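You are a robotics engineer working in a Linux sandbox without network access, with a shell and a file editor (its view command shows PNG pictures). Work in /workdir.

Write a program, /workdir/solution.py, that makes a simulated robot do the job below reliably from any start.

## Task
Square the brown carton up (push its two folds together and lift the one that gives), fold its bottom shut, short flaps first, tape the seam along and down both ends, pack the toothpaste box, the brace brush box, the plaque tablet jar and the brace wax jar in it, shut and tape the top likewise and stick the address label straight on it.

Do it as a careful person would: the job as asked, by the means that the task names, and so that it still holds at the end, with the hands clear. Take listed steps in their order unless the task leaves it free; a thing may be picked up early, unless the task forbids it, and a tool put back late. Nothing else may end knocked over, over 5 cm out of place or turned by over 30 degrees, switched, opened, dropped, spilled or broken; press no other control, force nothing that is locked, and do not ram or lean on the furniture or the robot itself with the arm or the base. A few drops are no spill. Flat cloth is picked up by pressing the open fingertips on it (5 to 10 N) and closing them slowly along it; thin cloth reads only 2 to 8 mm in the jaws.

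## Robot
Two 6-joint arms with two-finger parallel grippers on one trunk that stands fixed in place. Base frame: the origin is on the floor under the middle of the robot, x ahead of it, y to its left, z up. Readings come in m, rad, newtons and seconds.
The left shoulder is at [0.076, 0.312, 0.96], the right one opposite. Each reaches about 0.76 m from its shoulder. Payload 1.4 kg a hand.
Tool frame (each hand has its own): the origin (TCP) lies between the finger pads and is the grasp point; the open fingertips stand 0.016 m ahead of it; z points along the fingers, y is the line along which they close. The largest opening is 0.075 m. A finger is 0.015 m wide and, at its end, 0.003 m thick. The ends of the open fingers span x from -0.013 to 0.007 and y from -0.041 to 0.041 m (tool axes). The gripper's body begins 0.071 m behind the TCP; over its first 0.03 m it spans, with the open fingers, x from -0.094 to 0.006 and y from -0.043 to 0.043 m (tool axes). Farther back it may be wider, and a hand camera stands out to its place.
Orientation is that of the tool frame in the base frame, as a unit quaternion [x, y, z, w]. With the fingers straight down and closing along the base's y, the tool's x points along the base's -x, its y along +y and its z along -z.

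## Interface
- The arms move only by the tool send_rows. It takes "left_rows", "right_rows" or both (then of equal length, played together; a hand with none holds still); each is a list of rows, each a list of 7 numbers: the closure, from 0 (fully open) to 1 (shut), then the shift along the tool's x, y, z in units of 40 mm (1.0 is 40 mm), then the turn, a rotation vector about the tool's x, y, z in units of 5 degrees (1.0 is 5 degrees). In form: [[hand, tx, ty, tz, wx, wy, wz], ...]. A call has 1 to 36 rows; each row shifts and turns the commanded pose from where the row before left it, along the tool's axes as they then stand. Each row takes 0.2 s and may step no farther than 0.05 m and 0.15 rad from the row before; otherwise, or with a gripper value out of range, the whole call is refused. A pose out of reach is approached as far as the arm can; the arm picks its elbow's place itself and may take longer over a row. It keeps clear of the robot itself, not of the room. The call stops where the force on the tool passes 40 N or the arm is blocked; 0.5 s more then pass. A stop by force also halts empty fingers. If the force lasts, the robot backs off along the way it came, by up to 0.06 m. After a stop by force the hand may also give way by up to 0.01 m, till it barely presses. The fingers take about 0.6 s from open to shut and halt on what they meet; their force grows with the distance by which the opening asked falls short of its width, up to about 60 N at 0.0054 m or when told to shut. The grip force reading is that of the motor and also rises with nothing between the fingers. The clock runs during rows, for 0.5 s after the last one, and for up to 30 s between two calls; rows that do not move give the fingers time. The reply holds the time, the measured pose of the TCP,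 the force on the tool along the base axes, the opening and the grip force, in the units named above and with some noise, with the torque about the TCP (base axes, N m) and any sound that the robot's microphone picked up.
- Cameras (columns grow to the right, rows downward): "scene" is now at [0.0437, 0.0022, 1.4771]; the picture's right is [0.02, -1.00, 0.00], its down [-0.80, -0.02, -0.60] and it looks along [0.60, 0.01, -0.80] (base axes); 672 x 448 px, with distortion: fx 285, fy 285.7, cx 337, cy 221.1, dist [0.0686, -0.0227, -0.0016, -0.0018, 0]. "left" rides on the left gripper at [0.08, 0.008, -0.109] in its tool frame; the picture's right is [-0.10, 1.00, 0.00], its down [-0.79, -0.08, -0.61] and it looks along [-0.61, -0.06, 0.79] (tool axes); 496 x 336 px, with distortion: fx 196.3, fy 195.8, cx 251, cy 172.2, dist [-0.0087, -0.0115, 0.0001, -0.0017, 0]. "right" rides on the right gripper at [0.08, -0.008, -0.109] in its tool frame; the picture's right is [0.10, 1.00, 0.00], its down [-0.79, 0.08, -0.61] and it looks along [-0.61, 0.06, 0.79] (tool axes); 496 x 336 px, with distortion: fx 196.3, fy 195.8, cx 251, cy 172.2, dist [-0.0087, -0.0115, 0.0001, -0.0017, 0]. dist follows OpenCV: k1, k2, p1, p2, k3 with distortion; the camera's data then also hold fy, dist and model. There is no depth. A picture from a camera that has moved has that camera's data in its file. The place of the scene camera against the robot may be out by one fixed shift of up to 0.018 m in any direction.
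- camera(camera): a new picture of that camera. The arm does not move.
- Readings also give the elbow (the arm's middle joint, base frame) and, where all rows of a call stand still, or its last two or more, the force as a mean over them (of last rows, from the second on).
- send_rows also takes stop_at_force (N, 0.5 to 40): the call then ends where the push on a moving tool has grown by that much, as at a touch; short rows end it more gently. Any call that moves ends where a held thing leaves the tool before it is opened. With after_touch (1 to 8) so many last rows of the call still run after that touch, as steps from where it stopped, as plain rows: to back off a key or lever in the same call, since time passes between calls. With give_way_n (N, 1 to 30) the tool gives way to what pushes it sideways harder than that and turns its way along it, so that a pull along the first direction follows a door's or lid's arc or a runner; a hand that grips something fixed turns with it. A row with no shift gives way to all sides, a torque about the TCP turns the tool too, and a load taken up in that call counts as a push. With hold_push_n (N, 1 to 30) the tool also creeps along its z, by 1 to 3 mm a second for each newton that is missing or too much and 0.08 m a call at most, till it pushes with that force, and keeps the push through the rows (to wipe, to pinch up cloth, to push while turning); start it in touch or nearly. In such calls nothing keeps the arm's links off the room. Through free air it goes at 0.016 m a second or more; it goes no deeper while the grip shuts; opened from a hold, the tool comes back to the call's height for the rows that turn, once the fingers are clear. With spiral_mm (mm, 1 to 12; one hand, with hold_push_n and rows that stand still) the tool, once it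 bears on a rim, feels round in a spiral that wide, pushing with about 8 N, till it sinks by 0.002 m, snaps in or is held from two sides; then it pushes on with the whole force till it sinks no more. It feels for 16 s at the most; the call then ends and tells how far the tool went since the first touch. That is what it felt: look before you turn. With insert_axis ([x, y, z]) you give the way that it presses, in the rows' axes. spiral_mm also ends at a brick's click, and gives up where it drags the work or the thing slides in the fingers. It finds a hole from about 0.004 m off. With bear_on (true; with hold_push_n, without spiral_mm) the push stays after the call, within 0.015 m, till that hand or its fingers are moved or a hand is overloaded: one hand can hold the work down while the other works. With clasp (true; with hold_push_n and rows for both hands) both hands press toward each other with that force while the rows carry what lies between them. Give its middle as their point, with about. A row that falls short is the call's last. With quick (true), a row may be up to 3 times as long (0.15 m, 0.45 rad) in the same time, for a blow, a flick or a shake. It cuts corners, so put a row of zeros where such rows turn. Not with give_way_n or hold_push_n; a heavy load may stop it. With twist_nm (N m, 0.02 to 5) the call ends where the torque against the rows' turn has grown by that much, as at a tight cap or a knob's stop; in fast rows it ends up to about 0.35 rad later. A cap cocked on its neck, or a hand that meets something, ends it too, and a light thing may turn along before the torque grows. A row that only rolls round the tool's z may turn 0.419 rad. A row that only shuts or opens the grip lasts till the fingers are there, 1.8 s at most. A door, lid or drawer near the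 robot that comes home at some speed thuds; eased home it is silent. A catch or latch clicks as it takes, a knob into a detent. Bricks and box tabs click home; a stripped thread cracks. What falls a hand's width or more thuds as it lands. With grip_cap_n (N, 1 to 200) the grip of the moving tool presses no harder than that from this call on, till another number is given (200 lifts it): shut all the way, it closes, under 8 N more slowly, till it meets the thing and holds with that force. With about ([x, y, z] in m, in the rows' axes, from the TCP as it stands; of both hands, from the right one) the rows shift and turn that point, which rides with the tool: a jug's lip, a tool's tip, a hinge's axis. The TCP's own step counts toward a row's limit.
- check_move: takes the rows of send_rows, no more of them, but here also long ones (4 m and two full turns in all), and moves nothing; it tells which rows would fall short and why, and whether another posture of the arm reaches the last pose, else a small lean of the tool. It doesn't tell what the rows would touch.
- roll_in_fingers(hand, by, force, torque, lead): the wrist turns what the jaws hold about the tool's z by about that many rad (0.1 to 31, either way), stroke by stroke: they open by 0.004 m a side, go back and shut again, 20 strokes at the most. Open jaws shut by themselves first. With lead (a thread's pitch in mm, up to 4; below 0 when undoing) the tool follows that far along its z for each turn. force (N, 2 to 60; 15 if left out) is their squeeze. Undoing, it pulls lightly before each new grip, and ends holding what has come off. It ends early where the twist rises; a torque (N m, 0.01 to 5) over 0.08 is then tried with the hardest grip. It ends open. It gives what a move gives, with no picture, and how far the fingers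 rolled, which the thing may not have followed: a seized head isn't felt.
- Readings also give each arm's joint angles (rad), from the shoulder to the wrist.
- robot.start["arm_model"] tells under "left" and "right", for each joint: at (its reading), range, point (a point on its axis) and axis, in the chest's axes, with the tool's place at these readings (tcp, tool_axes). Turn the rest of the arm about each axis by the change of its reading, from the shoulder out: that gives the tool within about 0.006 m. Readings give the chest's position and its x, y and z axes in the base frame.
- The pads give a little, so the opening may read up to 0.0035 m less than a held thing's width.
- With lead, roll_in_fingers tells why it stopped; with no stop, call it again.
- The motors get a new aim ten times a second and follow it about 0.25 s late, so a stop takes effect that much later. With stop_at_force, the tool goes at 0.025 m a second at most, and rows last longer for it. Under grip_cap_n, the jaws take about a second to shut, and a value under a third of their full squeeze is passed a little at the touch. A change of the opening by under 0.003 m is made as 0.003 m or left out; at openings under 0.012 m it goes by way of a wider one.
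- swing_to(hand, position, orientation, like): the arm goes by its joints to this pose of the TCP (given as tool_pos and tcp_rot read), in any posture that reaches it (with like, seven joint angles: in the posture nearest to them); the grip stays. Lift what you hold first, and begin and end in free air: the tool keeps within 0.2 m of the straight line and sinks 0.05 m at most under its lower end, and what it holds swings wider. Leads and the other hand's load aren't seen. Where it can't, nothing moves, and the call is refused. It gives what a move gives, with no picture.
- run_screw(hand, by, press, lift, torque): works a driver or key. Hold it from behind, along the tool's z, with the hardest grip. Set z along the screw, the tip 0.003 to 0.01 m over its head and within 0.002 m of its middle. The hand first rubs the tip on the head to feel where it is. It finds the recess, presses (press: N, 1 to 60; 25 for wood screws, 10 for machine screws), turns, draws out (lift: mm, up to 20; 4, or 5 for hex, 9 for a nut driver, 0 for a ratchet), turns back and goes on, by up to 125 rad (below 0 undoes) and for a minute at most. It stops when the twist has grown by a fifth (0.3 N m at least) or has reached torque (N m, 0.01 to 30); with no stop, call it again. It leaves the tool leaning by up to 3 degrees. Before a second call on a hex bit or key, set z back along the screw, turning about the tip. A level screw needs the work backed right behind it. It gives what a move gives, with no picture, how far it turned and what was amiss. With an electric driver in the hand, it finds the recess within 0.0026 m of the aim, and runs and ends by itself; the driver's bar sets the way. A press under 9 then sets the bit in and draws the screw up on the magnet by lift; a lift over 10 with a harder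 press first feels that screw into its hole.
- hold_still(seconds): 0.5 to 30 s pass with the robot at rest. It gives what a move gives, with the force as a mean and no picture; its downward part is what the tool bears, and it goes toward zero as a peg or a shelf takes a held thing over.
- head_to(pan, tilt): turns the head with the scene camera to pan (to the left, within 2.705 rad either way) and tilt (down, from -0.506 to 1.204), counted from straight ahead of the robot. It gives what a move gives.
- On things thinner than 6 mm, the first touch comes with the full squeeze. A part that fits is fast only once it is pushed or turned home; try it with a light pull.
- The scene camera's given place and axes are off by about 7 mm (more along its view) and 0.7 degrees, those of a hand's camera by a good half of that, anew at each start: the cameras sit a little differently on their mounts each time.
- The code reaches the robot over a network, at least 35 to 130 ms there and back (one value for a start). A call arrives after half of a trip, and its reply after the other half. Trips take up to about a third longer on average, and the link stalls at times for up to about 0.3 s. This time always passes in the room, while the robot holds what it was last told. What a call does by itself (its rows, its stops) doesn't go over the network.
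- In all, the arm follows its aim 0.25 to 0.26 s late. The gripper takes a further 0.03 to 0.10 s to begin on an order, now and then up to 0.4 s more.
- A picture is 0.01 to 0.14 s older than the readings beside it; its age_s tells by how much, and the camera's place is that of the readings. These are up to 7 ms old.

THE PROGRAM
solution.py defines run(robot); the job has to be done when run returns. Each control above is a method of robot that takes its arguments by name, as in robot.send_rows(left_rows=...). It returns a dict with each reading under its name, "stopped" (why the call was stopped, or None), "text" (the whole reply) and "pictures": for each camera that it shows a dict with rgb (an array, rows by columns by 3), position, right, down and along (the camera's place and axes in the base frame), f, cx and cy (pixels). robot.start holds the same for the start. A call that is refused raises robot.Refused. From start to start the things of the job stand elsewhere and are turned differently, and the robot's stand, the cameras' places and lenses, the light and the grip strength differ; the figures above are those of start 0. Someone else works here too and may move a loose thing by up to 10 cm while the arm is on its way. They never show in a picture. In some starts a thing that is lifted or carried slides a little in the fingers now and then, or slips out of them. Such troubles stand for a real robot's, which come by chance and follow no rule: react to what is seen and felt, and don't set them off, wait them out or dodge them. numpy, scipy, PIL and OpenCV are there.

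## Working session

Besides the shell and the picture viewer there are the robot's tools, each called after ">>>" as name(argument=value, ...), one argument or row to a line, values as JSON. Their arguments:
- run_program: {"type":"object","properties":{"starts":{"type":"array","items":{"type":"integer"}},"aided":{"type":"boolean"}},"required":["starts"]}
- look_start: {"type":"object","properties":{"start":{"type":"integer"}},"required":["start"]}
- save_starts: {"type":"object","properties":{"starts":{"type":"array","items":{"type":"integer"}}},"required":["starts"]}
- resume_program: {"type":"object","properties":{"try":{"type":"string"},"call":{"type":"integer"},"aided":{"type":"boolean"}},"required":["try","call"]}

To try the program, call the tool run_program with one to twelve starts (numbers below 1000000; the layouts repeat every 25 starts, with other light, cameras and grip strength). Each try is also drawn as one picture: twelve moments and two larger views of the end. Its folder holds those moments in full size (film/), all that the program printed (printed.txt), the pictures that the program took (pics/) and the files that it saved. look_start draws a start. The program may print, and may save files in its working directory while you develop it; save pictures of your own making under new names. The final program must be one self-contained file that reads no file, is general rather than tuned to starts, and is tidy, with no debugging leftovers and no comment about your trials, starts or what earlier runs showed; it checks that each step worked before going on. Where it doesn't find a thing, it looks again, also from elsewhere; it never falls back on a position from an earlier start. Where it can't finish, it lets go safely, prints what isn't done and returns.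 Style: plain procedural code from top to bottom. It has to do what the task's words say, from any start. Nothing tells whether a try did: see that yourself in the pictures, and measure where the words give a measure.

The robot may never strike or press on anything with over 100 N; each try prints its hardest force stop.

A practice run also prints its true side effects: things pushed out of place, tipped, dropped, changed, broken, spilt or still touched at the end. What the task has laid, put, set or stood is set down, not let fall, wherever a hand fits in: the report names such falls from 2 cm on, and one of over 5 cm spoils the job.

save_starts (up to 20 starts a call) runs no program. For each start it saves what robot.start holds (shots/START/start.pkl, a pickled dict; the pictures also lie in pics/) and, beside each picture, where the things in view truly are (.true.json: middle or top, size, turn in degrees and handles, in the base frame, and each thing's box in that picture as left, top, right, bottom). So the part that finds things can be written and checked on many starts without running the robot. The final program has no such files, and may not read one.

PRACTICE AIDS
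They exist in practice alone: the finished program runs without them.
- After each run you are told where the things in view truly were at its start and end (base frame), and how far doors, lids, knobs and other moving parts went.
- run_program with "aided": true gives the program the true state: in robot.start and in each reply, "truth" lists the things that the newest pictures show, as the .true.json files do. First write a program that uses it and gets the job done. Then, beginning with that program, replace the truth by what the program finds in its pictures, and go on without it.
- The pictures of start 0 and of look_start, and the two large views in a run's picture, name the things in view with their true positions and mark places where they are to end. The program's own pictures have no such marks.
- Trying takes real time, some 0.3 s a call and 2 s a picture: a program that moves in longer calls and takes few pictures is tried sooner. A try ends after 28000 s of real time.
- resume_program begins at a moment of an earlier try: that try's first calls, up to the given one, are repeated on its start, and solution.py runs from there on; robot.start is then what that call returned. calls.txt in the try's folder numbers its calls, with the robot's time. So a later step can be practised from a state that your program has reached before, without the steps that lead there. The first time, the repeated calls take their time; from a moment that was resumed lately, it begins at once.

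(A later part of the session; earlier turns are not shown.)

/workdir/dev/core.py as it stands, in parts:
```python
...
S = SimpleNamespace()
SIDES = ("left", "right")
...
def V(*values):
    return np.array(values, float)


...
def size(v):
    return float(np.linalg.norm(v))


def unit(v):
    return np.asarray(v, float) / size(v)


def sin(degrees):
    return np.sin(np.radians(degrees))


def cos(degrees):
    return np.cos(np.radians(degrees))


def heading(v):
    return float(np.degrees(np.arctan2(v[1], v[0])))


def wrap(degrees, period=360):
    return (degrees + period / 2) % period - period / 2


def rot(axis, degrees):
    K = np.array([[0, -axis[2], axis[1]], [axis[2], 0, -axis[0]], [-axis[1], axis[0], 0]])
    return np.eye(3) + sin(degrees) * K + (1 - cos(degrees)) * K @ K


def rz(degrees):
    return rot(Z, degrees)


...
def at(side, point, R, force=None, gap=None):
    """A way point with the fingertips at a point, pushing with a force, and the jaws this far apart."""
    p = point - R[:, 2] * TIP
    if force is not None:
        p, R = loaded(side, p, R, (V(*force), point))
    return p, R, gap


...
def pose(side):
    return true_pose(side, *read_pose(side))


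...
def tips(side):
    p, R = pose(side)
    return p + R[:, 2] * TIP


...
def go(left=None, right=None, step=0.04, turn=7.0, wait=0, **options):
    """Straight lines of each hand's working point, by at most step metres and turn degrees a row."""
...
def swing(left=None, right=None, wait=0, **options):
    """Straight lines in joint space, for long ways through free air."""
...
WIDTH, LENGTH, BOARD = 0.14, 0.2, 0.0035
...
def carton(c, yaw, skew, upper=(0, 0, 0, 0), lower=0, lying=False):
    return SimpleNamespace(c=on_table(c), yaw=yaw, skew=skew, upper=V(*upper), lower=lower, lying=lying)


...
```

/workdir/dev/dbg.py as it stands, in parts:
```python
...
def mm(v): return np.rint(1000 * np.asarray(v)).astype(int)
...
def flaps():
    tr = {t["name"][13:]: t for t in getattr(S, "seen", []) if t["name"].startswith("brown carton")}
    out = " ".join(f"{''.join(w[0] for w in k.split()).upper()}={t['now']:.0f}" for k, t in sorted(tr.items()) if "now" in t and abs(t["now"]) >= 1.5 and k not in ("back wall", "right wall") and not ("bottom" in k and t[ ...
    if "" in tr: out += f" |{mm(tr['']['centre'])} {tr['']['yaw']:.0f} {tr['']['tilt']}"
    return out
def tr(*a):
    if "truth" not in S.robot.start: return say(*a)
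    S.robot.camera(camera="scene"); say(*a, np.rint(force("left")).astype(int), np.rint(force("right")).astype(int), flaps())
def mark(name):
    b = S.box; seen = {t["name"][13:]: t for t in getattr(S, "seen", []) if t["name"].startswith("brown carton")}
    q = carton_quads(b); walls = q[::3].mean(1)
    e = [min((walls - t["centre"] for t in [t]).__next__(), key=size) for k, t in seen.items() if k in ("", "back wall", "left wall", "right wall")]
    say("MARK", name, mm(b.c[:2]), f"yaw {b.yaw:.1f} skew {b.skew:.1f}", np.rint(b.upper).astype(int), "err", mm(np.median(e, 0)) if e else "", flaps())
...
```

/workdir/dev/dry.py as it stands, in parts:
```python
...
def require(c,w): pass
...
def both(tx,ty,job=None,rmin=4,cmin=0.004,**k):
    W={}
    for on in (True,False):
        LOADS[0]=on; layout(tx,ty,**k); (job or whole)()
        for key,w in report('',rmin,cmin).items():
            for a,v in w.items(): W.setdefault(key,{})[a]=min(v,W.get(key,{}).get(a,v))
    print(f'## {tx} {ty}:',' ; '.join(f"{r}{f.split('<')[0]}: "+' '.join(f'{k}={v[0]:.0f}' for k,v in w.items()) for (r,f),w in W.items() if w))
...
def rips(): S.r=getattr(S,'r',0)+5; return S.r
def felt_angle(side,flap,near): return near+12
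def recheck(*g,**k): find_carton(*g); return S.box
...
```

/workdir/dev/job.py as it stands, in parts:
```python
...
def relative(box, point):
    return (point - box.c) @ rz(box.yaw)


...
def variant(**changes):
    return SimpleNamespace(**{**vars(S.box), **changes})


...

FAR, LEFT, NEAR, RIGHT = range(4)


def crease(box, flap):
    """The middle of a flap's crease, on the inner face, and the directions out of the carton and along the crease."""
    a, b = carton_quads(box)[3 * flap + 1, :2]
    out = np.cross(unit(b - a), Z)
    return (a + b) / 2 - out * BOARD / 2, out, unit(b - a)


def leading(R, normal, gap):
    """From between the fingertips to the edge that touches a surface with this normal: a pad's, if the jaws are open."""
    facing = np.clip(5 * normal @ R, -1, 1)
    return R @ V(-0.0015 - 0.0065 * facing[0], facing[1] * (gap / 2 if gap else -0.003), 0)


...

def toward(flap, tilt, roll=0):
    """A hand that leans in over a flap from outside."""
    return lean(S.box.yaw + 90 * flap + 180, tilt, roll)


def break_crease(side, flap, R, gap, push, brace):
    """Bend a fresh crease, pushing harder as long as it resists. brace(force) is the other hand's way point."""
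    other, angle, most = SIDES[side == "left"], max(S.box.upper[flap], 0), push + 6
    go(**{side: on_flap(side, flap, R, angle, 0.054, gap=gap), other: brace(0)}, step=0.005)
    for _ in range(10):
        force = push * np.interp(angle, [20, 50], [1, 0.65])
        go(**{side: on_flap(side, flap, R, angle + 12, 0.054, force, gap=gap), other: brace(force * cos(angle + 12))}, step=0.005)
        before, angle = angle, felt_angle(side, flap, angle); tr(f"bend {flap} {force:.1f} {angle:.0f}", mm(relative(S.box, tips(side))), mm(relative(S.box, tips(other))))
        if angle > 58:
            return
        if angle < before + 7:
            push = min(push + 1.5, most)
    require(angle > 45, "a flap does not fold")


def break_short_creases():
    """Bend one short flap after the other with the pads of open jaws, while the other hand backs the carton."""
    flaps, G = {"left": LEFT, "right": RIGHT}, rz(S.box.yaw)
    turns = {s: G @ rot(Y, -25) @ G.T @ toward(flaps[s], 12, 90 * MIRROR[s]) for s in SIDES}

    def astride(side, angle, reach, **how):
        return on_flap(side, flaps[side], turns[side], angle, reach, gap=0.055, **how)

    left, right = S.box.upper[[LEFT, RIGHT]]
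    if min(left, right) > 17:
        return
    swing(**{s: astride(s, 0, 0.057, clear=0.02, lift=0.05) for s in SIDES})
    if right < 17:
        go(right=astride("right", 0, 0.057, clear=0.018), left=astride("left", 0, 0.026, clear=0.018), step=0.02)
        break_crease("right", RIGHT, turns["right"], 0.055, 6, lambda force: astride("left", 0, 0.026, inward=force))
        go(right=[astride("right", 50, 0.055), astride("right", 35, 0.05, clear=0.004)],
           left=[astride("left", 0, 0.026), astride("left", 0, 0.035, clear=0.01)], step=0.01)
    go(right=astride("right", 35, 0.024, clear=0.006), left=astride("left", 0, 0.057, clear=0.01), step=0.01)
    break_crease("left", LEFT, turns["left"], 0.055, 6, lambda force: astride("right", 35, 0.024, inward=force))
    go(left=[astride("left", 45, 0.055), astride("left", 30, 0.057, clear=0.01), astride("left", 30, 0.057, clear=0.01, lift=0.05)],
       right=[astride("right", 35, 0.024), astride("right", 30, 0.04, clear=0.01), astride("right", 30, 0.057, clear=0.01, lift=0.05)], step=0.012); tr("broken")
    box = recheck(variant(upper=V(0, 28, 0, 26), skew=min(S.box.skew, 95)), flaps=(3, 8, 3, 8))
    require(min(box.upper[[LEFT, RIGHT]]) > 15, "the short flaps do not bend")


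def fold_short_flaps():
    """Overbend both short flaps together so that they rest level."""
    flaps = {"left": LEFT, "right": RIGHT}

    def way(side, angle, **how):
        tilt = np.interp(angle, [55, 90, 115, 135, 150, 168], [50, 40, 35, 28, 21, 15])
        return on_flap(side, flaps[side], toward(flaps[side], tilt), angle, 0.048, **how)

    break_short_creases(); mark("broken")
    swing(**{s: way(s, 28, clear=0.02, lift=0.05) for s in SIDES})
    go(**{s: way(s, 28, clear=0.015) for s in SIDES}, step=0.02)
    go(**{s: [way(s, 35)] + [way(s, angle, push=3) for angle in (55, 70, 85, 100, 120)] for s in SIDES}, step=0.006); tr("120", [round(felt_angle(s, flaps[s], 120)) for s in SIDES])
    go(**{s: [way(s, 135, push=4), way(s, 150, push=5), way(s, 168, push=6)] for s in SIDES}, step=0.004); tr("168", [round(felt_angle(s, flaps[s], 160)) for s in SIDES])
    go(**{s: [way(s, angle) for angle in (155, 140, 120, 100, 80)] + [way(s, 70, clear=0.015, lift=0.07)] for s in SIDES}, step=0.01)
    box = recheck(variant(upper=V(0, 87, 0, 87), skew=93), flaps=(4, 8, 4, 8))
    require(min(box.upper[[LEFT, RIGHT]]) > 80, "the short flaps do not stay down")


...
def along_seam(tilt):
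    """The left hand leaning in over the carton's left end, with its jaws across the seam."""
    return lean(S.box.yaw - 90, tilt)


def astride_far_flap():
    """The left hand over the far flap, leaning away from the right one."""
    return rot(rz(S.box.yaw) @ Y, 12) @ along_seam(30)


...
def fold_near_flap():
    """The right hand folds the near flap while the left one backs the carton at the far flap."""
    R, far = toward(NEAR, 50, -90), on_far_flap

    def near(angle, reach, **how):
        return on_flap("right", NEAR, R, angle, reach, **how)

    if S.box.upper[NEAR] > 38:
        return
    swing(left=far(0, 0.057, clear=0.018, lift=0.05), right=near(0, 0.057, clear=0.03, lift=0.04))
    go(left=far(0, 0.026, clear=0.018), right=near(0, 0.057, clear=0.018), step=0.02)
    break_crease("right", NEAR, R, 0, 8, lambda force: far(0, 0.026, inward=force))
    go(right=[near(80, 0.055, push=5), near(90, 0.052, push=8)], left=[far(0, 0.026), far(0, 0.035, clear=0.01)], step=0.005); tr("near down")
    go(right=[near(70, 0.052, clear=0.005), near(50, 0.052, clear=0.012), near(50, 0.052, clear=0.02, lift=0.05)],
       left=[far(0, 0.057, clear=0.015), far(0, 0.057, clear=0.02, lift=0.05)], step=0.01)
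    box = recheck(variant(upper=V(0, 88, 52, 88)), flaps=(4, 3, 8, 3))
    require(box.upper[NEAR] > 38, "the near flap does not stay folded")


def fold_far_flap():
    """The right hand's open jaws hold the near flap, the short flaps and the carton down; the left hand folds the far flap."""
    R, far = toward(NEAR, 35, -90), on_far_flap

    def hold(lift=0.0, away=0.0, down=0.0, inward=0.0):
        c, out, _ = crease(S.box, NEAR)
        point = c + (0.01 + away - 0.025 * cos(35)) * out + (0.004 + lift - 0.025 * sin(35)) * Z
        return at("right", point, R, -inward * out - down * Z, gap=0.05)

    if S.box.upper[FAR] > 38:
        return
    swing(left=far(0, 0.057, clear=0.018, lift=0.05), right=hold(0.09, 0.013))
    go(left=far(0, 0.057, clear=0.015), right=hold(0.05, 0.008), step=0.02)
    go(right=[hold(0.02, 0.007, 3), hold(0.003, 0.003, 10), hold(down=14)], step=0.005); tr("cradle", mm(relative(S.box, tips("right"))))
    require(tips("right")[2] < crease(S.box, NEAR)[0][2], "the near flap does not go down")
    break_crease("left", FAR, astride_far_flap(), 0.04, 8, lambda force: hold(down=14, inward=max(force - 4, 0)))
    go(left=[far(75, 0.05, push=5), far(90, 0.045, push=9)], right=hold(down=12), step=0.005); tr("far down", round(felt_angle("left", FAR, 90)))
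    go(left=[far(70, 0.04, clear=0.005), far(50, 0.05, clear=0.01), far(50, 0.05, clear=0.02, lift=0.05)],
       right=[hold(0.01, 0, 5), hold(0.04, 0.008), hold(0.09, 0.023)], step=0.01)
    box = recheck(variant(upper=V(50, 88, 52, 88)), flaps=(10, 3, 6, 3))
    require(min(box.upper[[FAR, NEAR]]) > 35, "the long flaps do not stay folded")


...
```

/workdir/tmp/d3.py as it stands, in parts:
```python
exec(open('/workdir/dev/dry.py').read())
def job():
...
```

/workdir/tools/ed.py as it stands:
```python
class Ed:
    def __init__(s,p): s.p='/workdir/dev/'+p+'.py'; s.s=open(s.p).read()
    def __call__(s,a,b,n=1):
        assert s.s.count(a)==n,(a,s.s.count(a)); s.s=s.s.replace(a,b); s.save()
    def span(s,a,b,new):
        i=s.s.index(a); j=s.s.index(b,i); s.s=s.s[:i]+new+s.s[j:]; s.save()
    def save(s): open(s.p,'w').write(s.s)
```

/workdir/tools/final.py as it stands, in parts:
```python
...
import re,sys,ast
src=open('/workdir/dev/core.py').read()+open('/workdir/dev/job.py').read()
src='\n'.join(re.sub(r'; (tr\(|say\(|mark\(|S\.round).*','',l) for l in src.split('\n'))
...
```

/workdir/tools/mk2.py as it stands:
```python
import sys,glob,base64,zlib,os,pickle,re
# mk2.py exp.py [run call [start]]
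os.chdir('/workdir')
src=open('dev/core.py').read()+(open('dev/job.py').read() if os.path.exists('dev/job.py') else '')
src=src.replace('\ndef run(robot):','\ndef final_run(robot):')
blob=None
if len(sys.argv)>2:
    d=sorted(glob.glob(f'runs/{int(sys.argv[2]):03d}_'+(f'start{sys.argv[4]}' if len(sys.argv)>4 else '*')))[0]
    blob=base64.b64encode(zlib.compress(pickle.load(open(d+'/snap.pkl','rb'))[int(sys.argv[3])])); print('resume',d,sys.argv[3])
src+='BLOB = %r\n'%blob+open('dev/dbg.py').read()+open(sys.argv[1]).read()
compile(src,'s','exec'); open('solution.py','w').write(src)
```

View /workdir/tmp/m.png

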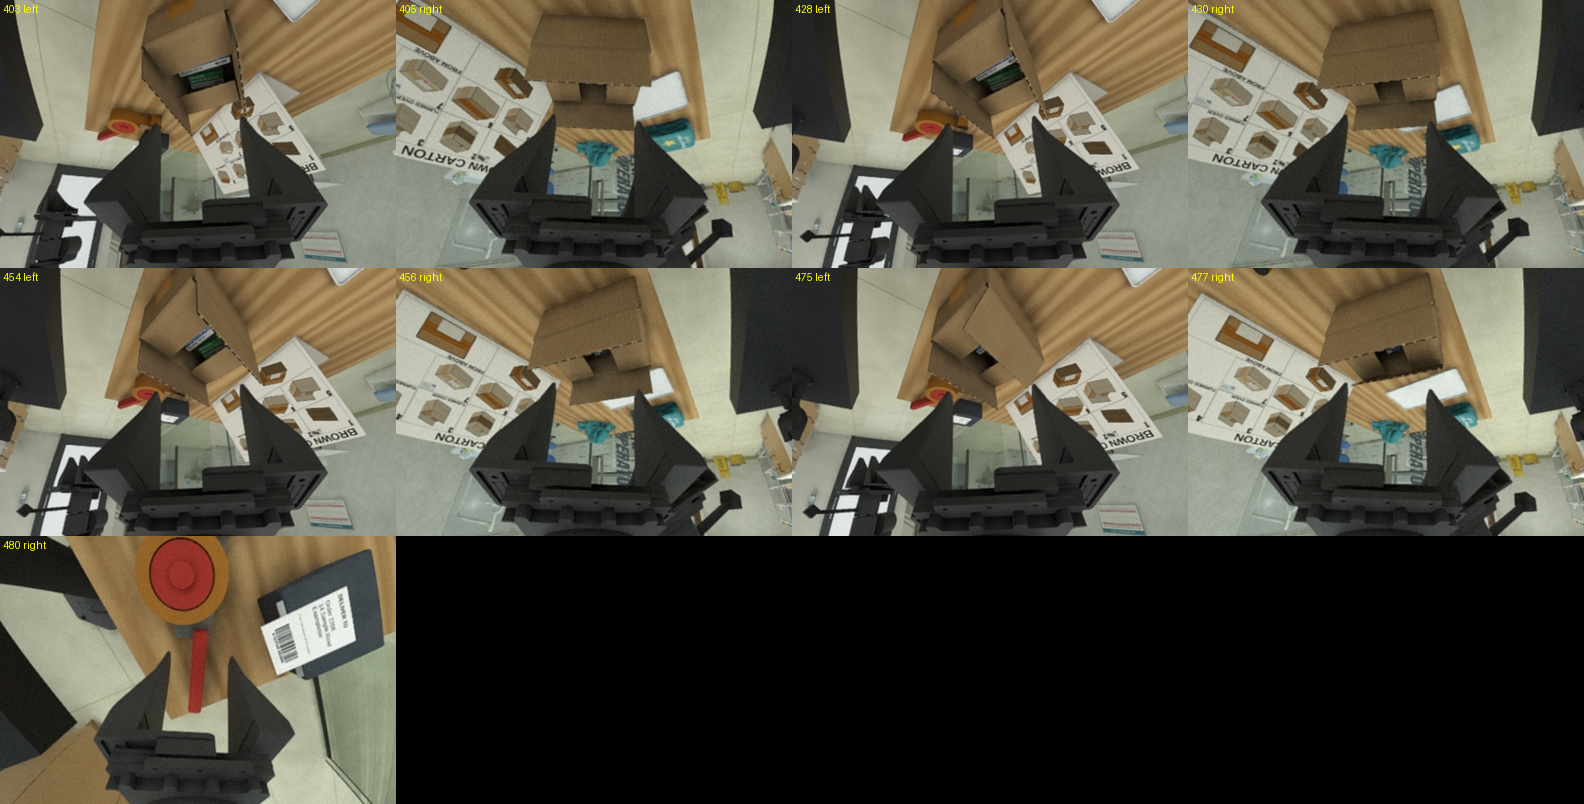

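```bash
cd /workdir && python3 - <<'E'
import re,glob,numpy as np
for d in ['095_start7','095_start17','095_start5','095_start6']:
    L=open(f'runs/{d}/log.txt').read().split('\n'); out={}; rnd=0
    for l in L:
        if 'MARK tumble' in l: rnd=1
        m=re.match(r'\[(\d+)\] bend (\d) ([\d.]+) (-?\d+) \[(.*?)\] \[(.*?)\]',l)
        if m and int(m[1])<421:
            f=int(m[2]); v,u,z=map(int,m[5].split()); o=list(map(int,m[6].split())); h=(171.5 if rnd==0 else 102.7)-(0 if f%2==0 else 3.8)
            r={0:(v+20-70),2:-(v+70),1:u+27.5-100,3:-(u-27.5+100)}[f]
            out.setdefault((rnd,f),[]).append(f'{m[4]}:{np.hypot(r,z-h):.0f}@{m[3]}({o[f%2]})')
    print(d)
    for k,v in out.items(): print('  ',k,' '.join(v[:8]))
E
grep -E "MARK (stand|again|broken|turn|near|far)" runs/095_start{5,6,7,17}/log.txt | cut -c10-100
cat > dev/e4.py <<'E'
def main():
    S.round = 1
    fold_near_flap(); mark("near")
    fold_far_flap(); mark("far")
E
python3 tools/mk2.py dev/e4.py 95 389 6
```

```text
095_start7
   (0, 3) 21:59@6.0(73) 32:58@5.9(74) 39:55@5.1(76) 44:53@4.6(77) 50:49@5.4(77) 59:49@5.9(77)
   (0, 1) 18:64@6.0(-58) 30:62@6.0(-59) 40:60@5.3(-60) 46:60@4.6(-61) 54:59@5.2(-61) 61:58@4.9(-62)
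   (0, 2) 17:58@8.0(46) 30:51@8.0(46) 42:50@7.1(47) 55:50@5.9(49) 71:49@5.2(51)
   (0, 0) 17:59@8.0(-68) 37:57@8.0(-68) 50:55@6.4(-71) 59:53@5.2(-71)
   (1, 3) 16:58@6.0(70) 31:58@6.0(70) 43:56@5.3(71) 53:53@4.4(72) 63:52@3.9(73)
   (1, 1) 18:57@6.0(-50) 35:57@6.0(-50) 50:55@4.9(-51) 64:53@3.9(-54)
   (1, 2) 18:57@8.0(46) 31:50@8.0(47) 44:50@7.0(48) 60:49@5.7(50)
   (1, 0) 19:57@8.0(-70) 41:55@8.0(-70) 53:53@6.1(-72) 63:52@5.2(-72)
095_start17
   (0, 3) 20:56@6.0(73) 31:55@6.0(76) 39:54@5.2(78) 43:52@4.7(80) 50:50@5.5(80) 59:49@5.9(80)
   (0, 1) 19:63@6.0(-59) 34:60@6.0(-59) 43:59@5.1(-60) 50:58@4.4(-61) 59:56@4.9(-62)
   (0, 2) 18:60@8.0(48) 33:59@8.0(44) 47:57@6.8(45) 60:56@5.5(47)
   (0, 0) 18:58@8.0(-65) 39:56@8.0(-66) 53:54@6.2(-68) 66:52@5.2(-68)
   (1, 3) 20:62@6.0(72) 38:61@6.0(72) 51:59@4.7(74) 63:57@3.9(75)
   (1, 1) 15:59@6.0(-50) 30:58@6.0(-50) 43:56@5.3(-50) 56:55@4.4(-52) 70:52@3.9(-54)
   (1, 2) 20:63@8.0(49) 36:63@8.0(49) 50:62@6.5(51) 62:61@5.2(53)
   (1, 0) 19:57@8.0(-63) 35:55@8.0(-63) 45:55@6.6(-65) 53:54@5.6(-65) 60:53@5.2(-65)
095_start5
   (0, 3) 20:57@6.0(72) 29:55@6.0(76) 35:50@5.4(79) 39:47@6.2(80) 43:42@7.0(79) 47:37@7.7(79) 51:34@8.2(79) 64:26@7.8(81)
   (0, 1) 18:62@6.0(-62) 32:59@6.0(-62) 39:58@5.2(-63) 47:58@4.6(-64) 53:57@4.1(-65) 60:55@4.9(-65) 42:60@5.5(-57) 52:58@4.4(-58)
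   (0, 2) 15:56@8.0(48) 27:53@8.0(48) 38:51@7.4(49) 50:51@6.3(50) 63:51@5.2(51)
   (0, 0) 16:58@8.0(-67) 36:56@8.0(-68) 47:54@6.5(-70) 58:53@5.5(-70)
095_start6
   (0, 3) 20:57@6.0(74) 33:56@6.0(75) 42:54@5.1(77) 47:47@4.5(79) 53:46@5.1(79) 62:46@5.9(80)
   (0, 1) 17:63@6.0(-57) 29:61@6.0(-58) 37:61@5.3(-58) 44:60@4.8(-60) 52:58@5.4(-60) 59:57@4.9(-61)
   (0, 2) 14:57@8.0(47) 24:51@8.0(47) 34:50@7.6(48) 45:49@6.6(49) 56:48@5.7(50) 69:48@5.2(52)
   (0, 0) 17:60@8.0(-70) 34:57@8.0(-70) 47:55@6.7(-72) 58:52@5.4(-73)
   (1, 3) 18:60@6.0(70) 37:59@6.0(71) 51:57@4.8(72) 63:56@3.9(73)
   (1, 1) 17:58@6.0(-45) 32:58@6.0(-45) 46:57@5.1(-45) 58:55@4.2(-48) 69:53@3.9(-51)
   (1, 2) 15:57@8.0(46) 23:39@8.0(47) 28:19@7.7(51) 49:5@8.6(51) 107:16@6.3(68)
   (1, 0) 31:69@8.0(-68) 37:58@7.0(-70) 39:54@7.6(-70) 41:51@8.5(-70) 41:50@9.5(-70) 44:49@10.5(-69) 44:46@10.1(-69) 44:46@10.2(-69)
start5/log.txt:[79] MARK stand [415  33] yaw 10.9 skew 105.8 [-6  0  3  0] err  
start5/log.txt:[114] MARK again [413  37] yaw 17.8 skew 88.0 [-6 27  2  4] err  
start5/log.txt:[136] MARK broken [416  38] yaw 18.4 skew 94.5 [-6 29  1 29] err  
start5/log.txt:[164] MARK turn [462   8] yaw 53.7 skew 92.4 [-6 94  2 94] err  
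start5/log.txt:[181] MARK near [465  17] yaw 54.5 skew 92.1 [-4 92 49 93] err  
start5/log.txt:[198] MARK far [467  19] yaw 54.6 skew 91.6 [49 90 53 91] err  
start5/log.txt:[251] MARK again [465  18] yaw 54.7 skew 91.6 [64 94 62 88] err  
start5/log.txt:[262] MARK again [465  18] yaw 54.7 skew 91.8 [64 89 73 94] err  
start5/log.txt:[273] MARK again [465  18] yaw 54.9 skew 92.0 [64 88 74 94] err  
start6/log.txt:[78] MARK stand [421  47] yaw 10.5 skew 105.3 [-6 -1  2  1] err  
start6/log.txt:[104] MARK broken [427  48] yaw 16.7 skew 92.6 [-6 25  2 24] err  
start6/log.txt:[132] MARK turn [465  19] yaw 53.6 skew 92.3 [-6 92  2 93] err  
start6/log.txt:[150] MARK near [466  24] yaw 53.4 skew 92.0 [-5 89 49 90] err  
start6/log.txt:[167] MARK far [469  28] yaw 53.4 skew 91.7 [49 89 53 90] err  
start6/log.txt:[268] MARK stand [419  31] yaw 9.9 skew 87.0 [-2 -1  2  0] err  
start6/log.txt:[361] MARK broken [419  31] yaw 9.4 skew 87.2 [-3 32  2 28] err  
start6/log.txt:[389] MARK turn [462  19] yaw 52.8 skew 87.0 [-3 91  2 90] err  
start6/log.txt:[406] MARK near [473  49] yaw 53.2 skew 87.3 [-2 90 50 89] err  
start6/log.txt:[431] MARK again [435  21] yaw 65.3 skew 87.4 [ 0 90 50 89] err  
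start6/log.txt:[457] MARK again [408 -13] yaw 74.9 skew 87.9 [ 0 88 50 89] err  
start6/log.txt:[478] MARK far [407 -26] yaw 73.5 skew 88.5 [45 89 60 89] err  
start6/log.txt:[540] MARK again [338 -28] yaw 68.1 skew 88.5 [47 90 63 90] err  
start6/log.txt:[602] MARK again [291 -11] yaw 79.3 skew 88.6 [49 90 63 88] err  
start6/log.txt:[635] MARK again [291 -13] yaw 76.2 skew 88.5 [48 90 67 88] err  
start7/log.txt:[80] MARK stand [445  49] yaw 10.9 skew 103.8 [-6 -1  3  1] err  
start7/log.txt:[106] MARK broken [448  52] yaw 17.8 skew 89.9 [-6 27  2 23] err  
start7/log.txt:[134] MARK turn [463  19] yaw 53.7 skew 92.2 [-6 89  3 91] err  
start7/log.txt:[151] MARK near [467  26] yaw 54.1 skew 91.7 [-4 89 49 92] err  
start7/log.txt:[168] MARK far [469  30] yaw 54.2 skew 91.6 [49 89 54 91] err  
start7/log.txt:[270] MARK stand [442  28] yaw 10.3 skew 86.9 [-3 -1  2  0] err  
start7/log.txt:[363] MARK broken [442  27] yaw 10.2 skew 87.1 [-4 29  3 29] err  
start7/log.txt:[391] MARK turn [461  19] yaw 53.1 skew 87.0 [-4 91  2 91] err  
start7/log.txt:[407] MARK near [462  20] yaw 53.7 skew 86.9 [-3 89 50 91] err  
start7/log.txt:[424] MARK far [464  22] yaw 53.8 skew 87.3 [49 88 53 90] err  
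start17/log.txt:[68] MARK stand [412 -43] yaw 11.4 skew 106.4 [-5  0  3  0] err  
start17/log.txt:[93] MARK broken [418 -39] yaw 19.1 skew 92.5 [-4 26  2 21] err  
start17/log.txt:[121] MARK turn [463 -64] yaw 53.1 skew 92.3 [-4 93  1 94] err  
start17/log.txt:[137] MARK near [463 -59] yaw 53.1 skew 91.9 [-4 90 49 91] err  
start17/log.txt:[154] MARK far [464 -57] yaw 53.0 skew 91.5 [50 89 54 90] err  
start17/log.txt:[244] MARK stand [419 -58] yaw 9.7 skew 87.1 [-4 -1  2  1] err  
start17/log.txt:[337] MARK broken [417 -57] yaw 9.5 skew 87.2 [-5 32  2 29] err  
start17/log.txt:[365] MARK turn [464 -64] yaw 53.0 skew 87.3 [-5 92  1 92] err  
start17/log.txt:[381] MARK near [470 -60] yaw 53.1 skew 87.0 [-4 89 49 90] err  
start17/log.txt:[399] MARK far [471 -60] yaw 53.0 skew 87.6 [48 88 54 90] err  
start17/log.txt:[460] MARK again [469 -60] yaw 53.0 skew 87.5 [90 90 90 90] err  
resume runs/095_start6 389
```

>>> resume_program(
  try="runs/095_start6",
  call=389,
  aided=true,
)

```text
start 6: the program ran to its end; ended at 992 s after 46 calls; force stops 0; side effects: pk carton back is still touched; pk carton front top is still touched; pk carton back top is still touched; picture: runs/096_start6/film.png
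truly, at the start (base frame, m): toothpaste box middle [0.558, 0.29, 0.759], turned -90.0 degrees; brown carton inside top [0.378, 0.054, 0.813], turned -82.0 degrees; brace brush box middle [0.475, 0.29, 0.755], turned -90.0 degrees; plaque tablet jar middle [0.38, 0.33, 0.764], turned -90.0 degrees; brace wax jar middle [0.38, 0.252, 0.76], turned -90.0 degrees; address label middle [0.509, -0.435, 0.815], turned -87.0 degrees; white goods tray middle [0.46, 0.29, 0.745], turned -90.0 degrees; brown carton left bottom flap middle [0.336, 0.079, 0.748], turned to 0.0 degrees (shut 90.0, open 0.0); brown carton left wall middle [0.417, 0.091, 0.748], turned to 2.0 degrees (shut 90.0, open 0.0); brown carton front bottom flap middle [0.336, 0.048, 0.742], turned to 0.0 degrees (shut 90.0, open 0.0); label feeder middle [0.541, -0.434, 0.777], turned -87.0 degrees; red tape gun middle [0.473, -0.28, 0.769], turned 4.0 degrees; brown carton left top flap middle [0.499, 0.103, 0.748], turned to 0.0 degrees (shut 90.0, open 0.0); brown carton front top flap middle [0.507, 0.074, 0.742], turned to 0.0 degrees (shut 90.0, open 0.0); folded teal t-shirt middle [0.444, 0.532, 0.792], turned -90.0 degrees; folded teal t-shirt middle [0.445, 0.533, 0.771], turned -89.0 degrees
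truly, at the end (base frame, m): brown carton middle [0.52, 0.099, 0.811], turned -34.0 degrees; toothpaste box middle [0.498, 0.034, 0.77], turned 57.0 degrees; brace brush box middle [0.541, -0.002, 0.767], turned 50.0 degrees; address label middle [0.509, -0.435, 0.815], turned -87.0 degrees; brown carton front top flap middle [0.51, 0.085, 0.895], turned to 9.4 degrees (shut 90.0, open 0.0); brown carton back top flap middle [0.443, -0.027, 0.877], turned to 10.5 degrees (shut 90.0, open 0.0); brown carton back wall middle [0.446, -0.022, 0.792], turned to 92.8 degrees (shut 90.0, open 0.0); brown carton left top flap middle [0.425, 0.072, 0.847], turned to 90.8 degrees (shut 90.0, open 0.0); brown carton right top flap middle [0.533, -0.005, 0.847], turned to 90.1 degrees (shut 90.0, open 0.0); brown carton left wall middle [0.398, 0.095, 0.801], turned to 87.2 degrees (shut 90.0, open 0.0); brown carton right wall middle [0.567, -0.018, 0.801], turned to 87.2 degrees (shut 90.0, open 0.0); brown carton right bottom flap middle [0.54, 0.006, 0.755], turned to 89.7 degrees (shut 90.0, open 0.0); brown carton front bottom flap middle [0.504, 0.076, 0.756], turned to 90.0 degrees (shut 90.0, open 0.0); white goods tray middle [0.46, 0.29, 0.745], turned -90.0 degrees; leaflet middle [0.767, -0.11, 0.873], turned -83.0 degrees; red tape gun middle [0.387, -0.355, 0.769], turned 62.0 degrees
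truly, parts that move: brown carton left bottom flap turns from 90 (shut) to 0 (open) degrees: 0 at the start, 0 to 164.1 on the way, 89.8 at the end; brown carton left wall turns from 90 (shut) to 0 (open) degrees: 2 at the start, 2 to 135 on the way, 87.2 at the end; brown carton front bottom flap turns from 90 (shut) to 0 (open) degrees: 0 at the start, -1.5 to 90.4 on the way, 90 at the end; brown carton left top flap turns from 90 (shut) to 0 (open) degrees: 0 at the start, 0 to 164.4 on the way, 90.8 at the end; brown carton front top flap turns from 90 (shut) to 0 (open) degrees: 0 at the start, -15.3 to 9.4 on the way, 9.4 at the end; brown carton right bottom flap turns from 90 (shut) to 0 (open) degrees: -0 at the start, -0 to 165.3 on the way, 89.7 at the end; brown carton back bottom flap turns from 90 (shut) to 0 (open) degrees: 0 at the start, -20.8 to 90.4 on the way, 90.1 at the end; brown carton back wall turns from 90 (shut) to 0 (open) degrees: 178 at the start, 45 to 178 on the way, 92.8 at the end
[435] FAILED Trouble('a flap does not fold') ['main:1762', 'fold_far_flap:1178', 'break_crease:1062', 'require:30']
```

```bash
cd /workdir; grep -v "sight\|  scene" runs/096*/log.txt | cut -c1-170
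```

```text
[394] bend 2 8.0 15 [-60   4 158] [ 47   2 131] [5 6 0] [-4 -5  2] BTF=15 FTF=4 LTF=91 LW=87 RTF=90 |[501  77 792] -36 90
[396] bend 2 8.0 22 [-60   4 138] [ 47   2 131] [5 5 1] [-4 -6  3] BTF=22 FTF=4 LTF=91 LW=87 RTF=90 |[501  77 792] -36 90
[398] bend 2 9.3 27 [-67   8 118] [ 50   1 131] [5 6 0] [-5 -6  1] BTF=14 FTF=4 LTF=91 LW=87 RTF=90 |[504  79 792] -37 90
[400] bend 2 10.2 62 [-71  10 105] [ 49   1 131] [4 5 0] [-3 -4  1] BTF=9 FTF=4 LTF=91 LW=87 RTF=90 |[504  79 792] -37 90
[402] near down [ 1  2 -1] [-7 -7 14] BTF=8 FTF=4 LTF=91 LW=87 RTF=90 |[527 108 792] -33 90
[410] MARK near [487  47] yaw 56.4 skew 87.6 [-2 90 51 90] err [-2  0  0] LTF=91 LW=87 |[526 108 792] -34 90
[414] cradle [-70   9  87] [1 2 1] [-1  0 15] FTF=-2 LTF=91 LW=87 RTF=90 |[522 103 803] -34 94
[417] bend 0 8.0 31 [ 22   0 165] [-67   9  87] [2 6 3] [-5 -2 15] BTF=12 FTF=8 LTF=91 LW=87 RTF=90 |[519  99 813] -34 99
[419] bend 0 7.0 36 [ 22  -4 154] [-70   8  86] [4 4 6] [-3  1 14] BTF=12 FTF=9 LTF=91 LW=87 RTF=90 |[519  98 813] -34 99
[421] bend 0 7.7 39 [ 22  -4 150] [-70   8  86] [4 5 7] [-3 -1 14] BTF=12 FTF=9 LTF=91 LW=87 RTF=90 |[519  98 813] -34 99
[423] bend 0 8.6 39 [ 22  -5 149] [-69   9  86] [5 6 8] [-3 -1 15] BTF=12 FTF=9 LTF=91 LW=87 RTF=90 |[519  99 813] -34 99
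[425] bend 0 9.7 40 [ 23  -5 146] [-68   9  86] [2 7 8] [-3 -1 15] BTF=11 FTF=9 LTF=91 LW=87 RTF=90 |[520  99 812] -34 98
[427] bend 0 10.7 42 [ 23  -5 144] [-68   9  87] [3 8 7] [-3  0 13] BTF=11 FTF=9 LTF=91 LW=87 RTF=90 |[520  99 811] -34 98
[429] bend 0 10.5 41 [ 24  -5 144] [-68   9  87] [5 8 9] [-2  0 15] BTF=10 FTF=9 LTF=91 LW=87 RTF=90 |[520  99 811] -34 98
[431] bend 0 10.5 41 [ 24  -5 144] [-68   9  87] [4 7 8] [-2  0 15] BTF=10 FTF=9 LTF=91 LW=87 RTF=90 |[520  99 811] -34 98
[433] bend 0 10.5 41 [ 24  -5 144] [-68   9  87] [5 7 9] [-3 -1 14] BTF=10 FTF=9 LTF=91 LW=87 RTF=90 |[520  99 811] -34 98
[435] bend 0 10.5 41 [ 24  -5 144] [-68   9  87] [4 7 8] [-3 -2 14] BTF=10 FTF=9 LTF=91 LW=87 RTF=90 |[520  99 811] -34 98
[435] FAILED Trouble('a flap does not fold') ['main:1762', 'fold_far_flap:1178', 'break_crease:1062', 'require:30']
```

```bash
cd /workdir && python3 - <<'E'
import sys; sys.path.insert(0,'tools')
from ed import Ed
j=Ed('job')
j.span('def leading(','def toward(','''def leading(R, out, angle, gap):
    """From between the fingertips to the edge that touches a flap at this angle: the outer pad's, if the jaws are open."""
    x, y, _ = np.clip(5 * (out * cos(angle) + Z * sin(angle)) @ R, -1, 1)
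    return R @ V(-0.0015 - 0.0065 * x, np.sign(out @ R[:, 1]) * gap / 2 if gap else -0.003 * y, 0)


def on_flap(side, flap, R, angle, reach, push=0.0, clear=0.0, inward=0.0, lift=0.0, gap=0.0, lead=0.0):
    """Fingertips on a flap's outer face, this far from the crease, pushing across it and level inward, and leading it by an angle.

    Short flaps are pushed toward the long diagonal, which squares a skewed carton instead of collapsing it.
    """
    c, out, along = crease(S.box, flap)
    c = c + flap % 2 * np.interp(S.box.skew, [90, 97, 100, 120], [0, 0.008, 0.022, 0.028]) * along
    normal, radial = out * cos(angle + lead) + Z * sin(angle + lead), Z * cos(angle + lead) - out * sin(angle + lead)
    point = c + reach * radial + (BOARD + clear) * normal - leading(R, out, angle, gap) + lift * Z
    line = unit((S.box.c - c) * V(1, 1, 0))
    return at(side, point, R, (push * cos(angle) + inward) * line - push * sin(angle) * Z, gap)


def felt(side, flap, near):
    """The angle of the flap that this hand's tips lie on, and how far from the crease they lie."""
    c, out, _ = crease(S.box, flap)
    d = tips(side) + leading(pose(side)[1], out, near, S.gap[side]) - c
    d = V(d[2], -d @ out)
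    return wrap(heading(d) - 80) + 80 + np.degrees(np.arcsin(min(BOARD / size(d), 1))), size(d)


''')
j.span('def break_crease(','def break_short_creases','''def break_crease(side, flap, R, gap, push, brace):
    """Bend a fresh crease with a pad, pushing harder as long as it resists. brace(force) is the other hand's way point."""
    other, angle, reach, most = SIDES[side == "left"], max(S.box.upper[flap], 0), LEVER, push + 6
    go(**{side: on_flap(side, flap, R, angle, reach, gap=gap), other: brace(0)}, step=0.005)
    for _ in range(10):
        force = push * np.interp(angle, [25, 55], [1, 0.7])
        go(**{side: on_flap(side, flap, R, angle, reach, force, gap=gap, lead=12), other: brace(force * cos(angle))}, step=0.005)
        before, (angle, lever) = angle, felt(side, flap, angle); tr(f"bend {flap} {force:.1f} {angle:.0f}:{lever*1000:.0f}", mm(relative(S.box, tips(side))), mm(relative(S.box, tips(other))))
        require(0.033 < lever < 0.074, "the finger slipped on a flap")
        if angle > 58:
            return
        reach = np.clip(reach + 0.6 * (LEVER - lever), LEVER - 0.008, LEVER + 0.012)
        if angle < before + 8:
            push = min(push + 1.5, most)
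    require(angle > 45, "a flap does not fold")


''')
j("FAR, LEFT, NEAR, RIGHT = range(4)\n","FAR, LEFT, NEAR, RIGHT = range(4)\nLEVER = 0.054\n")
j("round(felt_angle(s, flaps[s], 120))","round(felt(s, flaps[s], 120)[0])")
j("round(felt_angle(s, flaps[s], 160))","round(felt(s, flaps[s], 160)[0])")
j('round(felt_angle("left", FAR, 90))','np.round(felt("left", FAR, 90), 3)')
j('''    R, far = toward(NEAR, 50, -90), on_far_flap

    def near(angle, reach, **how):
        return on_flap("right", NEAR, R, angle, reach, **how)
''','''    R, far = toward(NEAR, 22, -90), on_far_flap

    def near(angle, reach, **how):
        return on_flap("right", NEAR, R, angle, reach, gap=0.04, **how)
''')
j('''right=near(0, 0.057, clear=0.03, lift=0.04))''','''right=near(0, 0.057, clear=0.02, lift=0.05))''')
j('''right=near(0, 0.057, clear=0.018), step=0.02)''','''right=near(0, 0.057, clear=0.015), step=0.02)''')
j('''break_crease("right", NEAR, R, 0, 8,''','''break_crease("right", NEAR, R, 0.04, 8,''')
j('''[near(80, 0.055, push=5), near(90, 0.052, push=8)], left=[far(0, 0.026), far(0, 0.035, clear=0.01)], step=0.005); tr("near down")''','''[near(78, 0.05, push=6), near(90, 0.046, push=10)], left=[far(0, 0.026), far(0, 0.035, clear=0.01)], step=0.005); tr("near down", np.round(felt("right", NEAR, 90), 3))''')
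j('''[near(70, 0.052, clear=0.005), near(50, 0.052, clear=0.012), near(50, 0.052, clear=0.02, lift=0.05)]''','''[near(70, 0.046, clear=0.005), near(50, 0.052, clear=0.01), near(50, 0.052, clear=0.02, lift=0.05)]''')
j('''[far(75, 0.05, push=5), far(90, 0.045, push=9)]''','''[far(78, 0.048, push=6), far(90, 0.042, push=11)]''')
s=open('dev/dry.py').read().replace("def felt_angle(side,flap,near): return near+12","def felt(side,flap,near): return near+12,LEVER"); open('dev/dry.py','w').write(s)
E
cat > tmp/t1.py <<'E'
exec(open('/workdir/dev/dry.py').read())
def job():
    for S.round in (0,1):
        S.box=carton(S.bench.c,54,90,upper=(0,88,0,88),lower=90*S.round); fold_near_flap(); fold_far_flap()
for tx,ty in [(.51,.24),(.56,.34),(.41,.24),(.46,.19)]: both(tx,ty,job)
E
python3 tmp/t1.py | cut -c1-600
```

```text
## 0.51 0.24: 0fold_near_flap: AIMS=-22 arms=-3 ; 0break_crease: AIMS=-30 arms=-1 ; 1fold_near_flap: AIMS=-24 arms=-3 ; 1break_crease: AIMS=-33 arms=-1
## 0.56 0.34: 0fold_near_flap: AIMS=-22 arms=-3 ; 0break_crease: AIMS=-31 arms=-1 ; 1fold_near_flap: AIMS=-23 arms=-3 ; 1break_crease: AIMS=-32 arms=-1
## 0.41 0.24: 0fold_near_flap: AIMS=-23 arms=-3 ; 0break_crease: AIMS=-31 arms=-1 ; 1fold_near_flap: AIMS=-24 arms=-3 ; 1break_crease: AIMS=-33 arms=-1
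## 0.46 0.19: 0fold_near_flap: lJ3lean=-4 AIMS=-23 arms=-3 ; 0break_crease: AIMS=-32 arms=-1 ; 0fold_far_flap: lJ3lean=-4 ; 1fold_near_flap: AIMS=-25 arms=-3 ; 1break_crease: AIMS=-36 arms=-1
```

```bash
cd /workdir && cat > tmp/t1.py <<'E'
exec(open('/workdir/dev/dry.py').read())
src=open('/workdir/dev/job.py').read(); part=src[src.index('def astride_far_flap'):src.index('def fold_far_flap')]
def job():
    for S.round in (0,1):
        S.box=carton(S.bench.c,54,90,upper=(0,88,0,88),lower=90*S.round); fold_near_flap()
for t,l,tl,ff in ((30,25,30,'force'),(30,25,30,'max(force-3,0)'),(30,35,30,'force'),(35,25,30,'force'),(30,25,45,'force'),(30,30,20,'force')):
    exec(part.replace('NEAR, 22',f'NEAR, {t}').replace('Y, 12) @ along_seam(30)',f'Y, {l}) @ along_seam({tl})').replace('inward=force',f'inward={ff}').replace('gap=0.04, **how)\n\n    if','gap=0.035, **how)\n\n    if').replace('R, 0.04, 8','R, 0.035, 8'))
    print(t,l,tl,ff)
    for tx,ty in [(.56,.34),(.46,.19)]: both(tx,ty,job)
E
python3 tmp/t1.py | cut -c1-300
```

```text
30 25 30 force
## 0.56 0.34: 0fold_near_flap: AIMS=2 ; 0break_crease: AIMS=-25 ; 1fold_near_flap: AIMS=2 ; 1break_crease: AIMS=-26
## 0.46 0.19: 0fold_near_flap: lJ3lean=-5 AIMS=0 ; 0break_crease: AIMS=-28 ; 1fold_near_flap: AIMS=1 ; 1break_crease: AIMS=-28
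30 25 30 max(force-3,0)
## 0.56 0.34: 0fold_near_flap: AIMS=17 ; 0break_crease: AIMS=-13 ; 1fold_near_flap: AIMS=18 ; 1break_crease: AIMS=-14
## 0.46 0.19: 0fold_near_flap: lJ3lean=-5 AIMS=16 ; 0break_crease: AIMS=-14 ; 1fold_near_flap: AIMS=17 ; 1break_crease: AIMS=-15
30 35 30 force
## 0.56 0.34: 0fold_near_flap: lJ3lean=-2 AIMS=9 ; 0break_crease: AIMS=-14 ; 1fold_near_flap: AIMS=8 ; 1break_crease: AIMS=-15
## 0.46 0.19: 0fold_near_flap: lJ3lean=-5 AIMS=7 ; 0break_crease: AIMS=-15 ; 1fold_near_flap: AIMS=6 ; 1break_crease: AIMS=-15 ; 0rest: lJ3lean=-5
35 25 30 force
## 0.56 0.34: 0fold_near_flap: AIMS=7 ; 0break_crease: AIMS=-20 ; 1fold_near_flap: AIMS=7 ; 1break_crease: AIMS=-20
## 0.46 0.19: 0fold_near_flap: lJ3lean=-5 AIMS=6 ; 0break_crease: AIMS=-20 ; 1fold_near_flap: AIMS=6 ; 1break_crease: AIMS=-21
30 25 45 force
## 0.56 0.34: 0fold_near_flap: AIMS=-1 ; 0break_crease: AIMS=-18 ; 1fold_near_flap: AIMS=0 ; 1break_crease: AIMS=-16
## 0.46 0.19: 0fold_near_flap: AIMS=-2 ; 0break_crease: AIMS=-19 ; 1fold_near_flap: AIMS=-1 ; 1break_crease: AIMS=-17
30 30 20 force
## 0.56 0.34: 0fold_near_flap: lJ4lean=-3 lJ3lean=-12 lTURN=-9 AIMS=6 ; 0break_crease: AIMS=-18 ; 1fold_near_flap: lJ3lean=-4 AIMS=6 ; 1break_crease: AIMS=-20
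## 0.46 0.19: 0fold_near_flap: lJ3lean=-15 lSTEP=-64 lTURN=-14 AIMS=4 ; 0break_crease: lJ3lean=-5 AIMS=-20 ; 0rest: lJ3lean=-15 ; 1fold_near_flap: lJ3lean=-7 AIMS=4 ; 1break_crease: AIMS=-24
```

```bash
cd /workdir && python3 - <<'E'
import sys; sys.path.insert(0,'tools')
from ed import Ed
j=Ed('job')
j("brace(force * cos(angle))","brace(force * cos(angle + 18))")
s=open('dev/dry.py').read().replace("return near+12,LEVER","return min(near+14,57.9) if near<57 else 70,LEVER"); open('dev/dry.py','w').write(s)
E
cat > tmp/t1.py <<'E'
exec(open('/workdir/dev/dry.py').read())
src=open('/workdir/dev/job.py').read(); part=src[src.index('def astride_far_flap'):src.index('def fold_far_flap')]
def job():
    for S.round in (1,):
        S.box=carton(S.bench.c,54,90,upper=(0,88,0,88),lower=90*S.round); fold_near_flap()
for t,l,gl,gr in ((30,12,0.02,0.035),(35,12,0.02,0.035),(35,18,0.025,0.035),(30,30,0,0.035),(25,30,0,0.04),(35,25,0.03,0.03),(35,18,0.022,0.03)):
    exec(part.replace('NEAR, 22',f'NEAR, {t}').replace('Y, 12) @',f'Y, {l}) @').replace('gap=0.04, **how)\n\n    if',f'gap={gr}, **how)\n\n    if').replace('R, 0.04, 8',f'R, {gr}, 8').replace('gap=0.04, **how',f'gap={gl}, **how'))
    print(t,l,gl,gr,end=' ')
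    for tx,ty in [(.46,.19)]: both(tx,ty,job)
E
python3 tmp/t1.py | cut -c1-300
```

```text
30 12 0.02 0.035 ## 0.46 0.19: 1break_crease: AIMS=-18
35 12 0.02 0.035 ## 0.46 0.19: 1break_crease: AIMS=-12
35 18 0.025 0.035 ## 0.46 0.19: 1break_crease: AIMS=-12
30 30 0 0.035 ## 0.46 0.19: 
25 30 0 0.04 ## 0.46 0.19: 1break_crease: AIMS=11
35 25 0.03 0.03 ## 0.46 0.19: 1break_crease: AIMS=-6
35 18 0.022 0.03 ## 0.46 0.19: 1break_crease: AIMS=-6
```

```bash
cd /workdir && python3 - <<'E'
import sys; sys.path.insert(0,'tools')
from ed import Ed
j=Ed('job')
j.span('def astride_far_flap','def fold_far_flap','''def over_far_flap(outward):
    """The left hand along the far flap, leaning away from the right one."""
    return rot(rz(S.box.yaw) @ Y, outward) @ along_seam(30)


def fold_near_flap():
    """The right hand folds the near flap while the shut left one backs the carton low on the far flap."""
    R = toward(NEAR, 28, -90)

    def near(angle, reach, **how):
        return on_flap("right", NEAR, R, angle, reach, gap=0.035, **how)

    def back(**how):
        return on_flap("left", FAR, over_far_flap(33), 0, 0.026, **how)

    if S.box.upper[NEAR] > 38:
        return
    swing(left=back(clear=0.025, lift=0.08), right=near(0, LEVER, clear=0.018, lift=0.05))
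    go(left=back(clear=0.018), right=near(0, LEVER, clear=0.015), step=0.02)
    break_crease("right", NEAR, R, 0.035, 8, lambda force: back(inward=force))
    go(right=[near(78, 0.05, push=6), near(90, 0.046, push=10)], left=[back(), back(clear=0.01)], step=0.005); tr("near down", np.round(felt("right", NEAR, 90), 3))
    go(right=[near(70, 0.046, clear=0.005), near(50, 0.052, clear=0.01), near(50, 0.052, clear=0.02, lift=0.05)],
       left=[back(clear=0.02), back(clear=0.025, lift=0.08)], step=0.01)
    box = recheck(variant(upper=V(0, 88, 52, 88)), flaps=(4, 3, 8, 3))
    require(box.upper[NEAR] > 38, "the near flap does not stay folded")


''')
j('''    R, far = toward(NEAR, 35, -90), on_far_flap

''','''    R = toward(NEAR, 35, -90)

    def far(angle, reach, **how):
        return on_flap("left", FAR, over_far_flap(12), angle, reach, gap=0.04, **how)

''')
j('astride_far_flap()','over_far_flap(12)')
E
cat > tmp/t1.py <<'E'
exec(open('/workdir/dev/dry.py').read())
def job():
    for S.round in (0,1):
        S.box=carton(S.bench.c,54,90,upper=(0,88,0,88),lower=90*S.round); fold_near_flap(); fold_far_flap()
for tx,ty in [(.51,.24),(.56,.34),(.41,.24),(.46,.19)]: both(tx,ty,job)
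E
python3 tmp/t1.py | cut -c1-400; python3 tools/mk2.py dev/e4.py 95 389 6
```

```text
## 0.51 0.24: 0fold_near_flap: lJ3lean=-3
## 0.56 0.34: 0fold_near_flap: lJ3lean=-3
## 0.41 0.24: 
## 0.46 0.19: 0fold_near_flap: lJ3lean=-5 ; 0fold_far_flap: lJ3lean=-4
resume runs/095_start6 389
```

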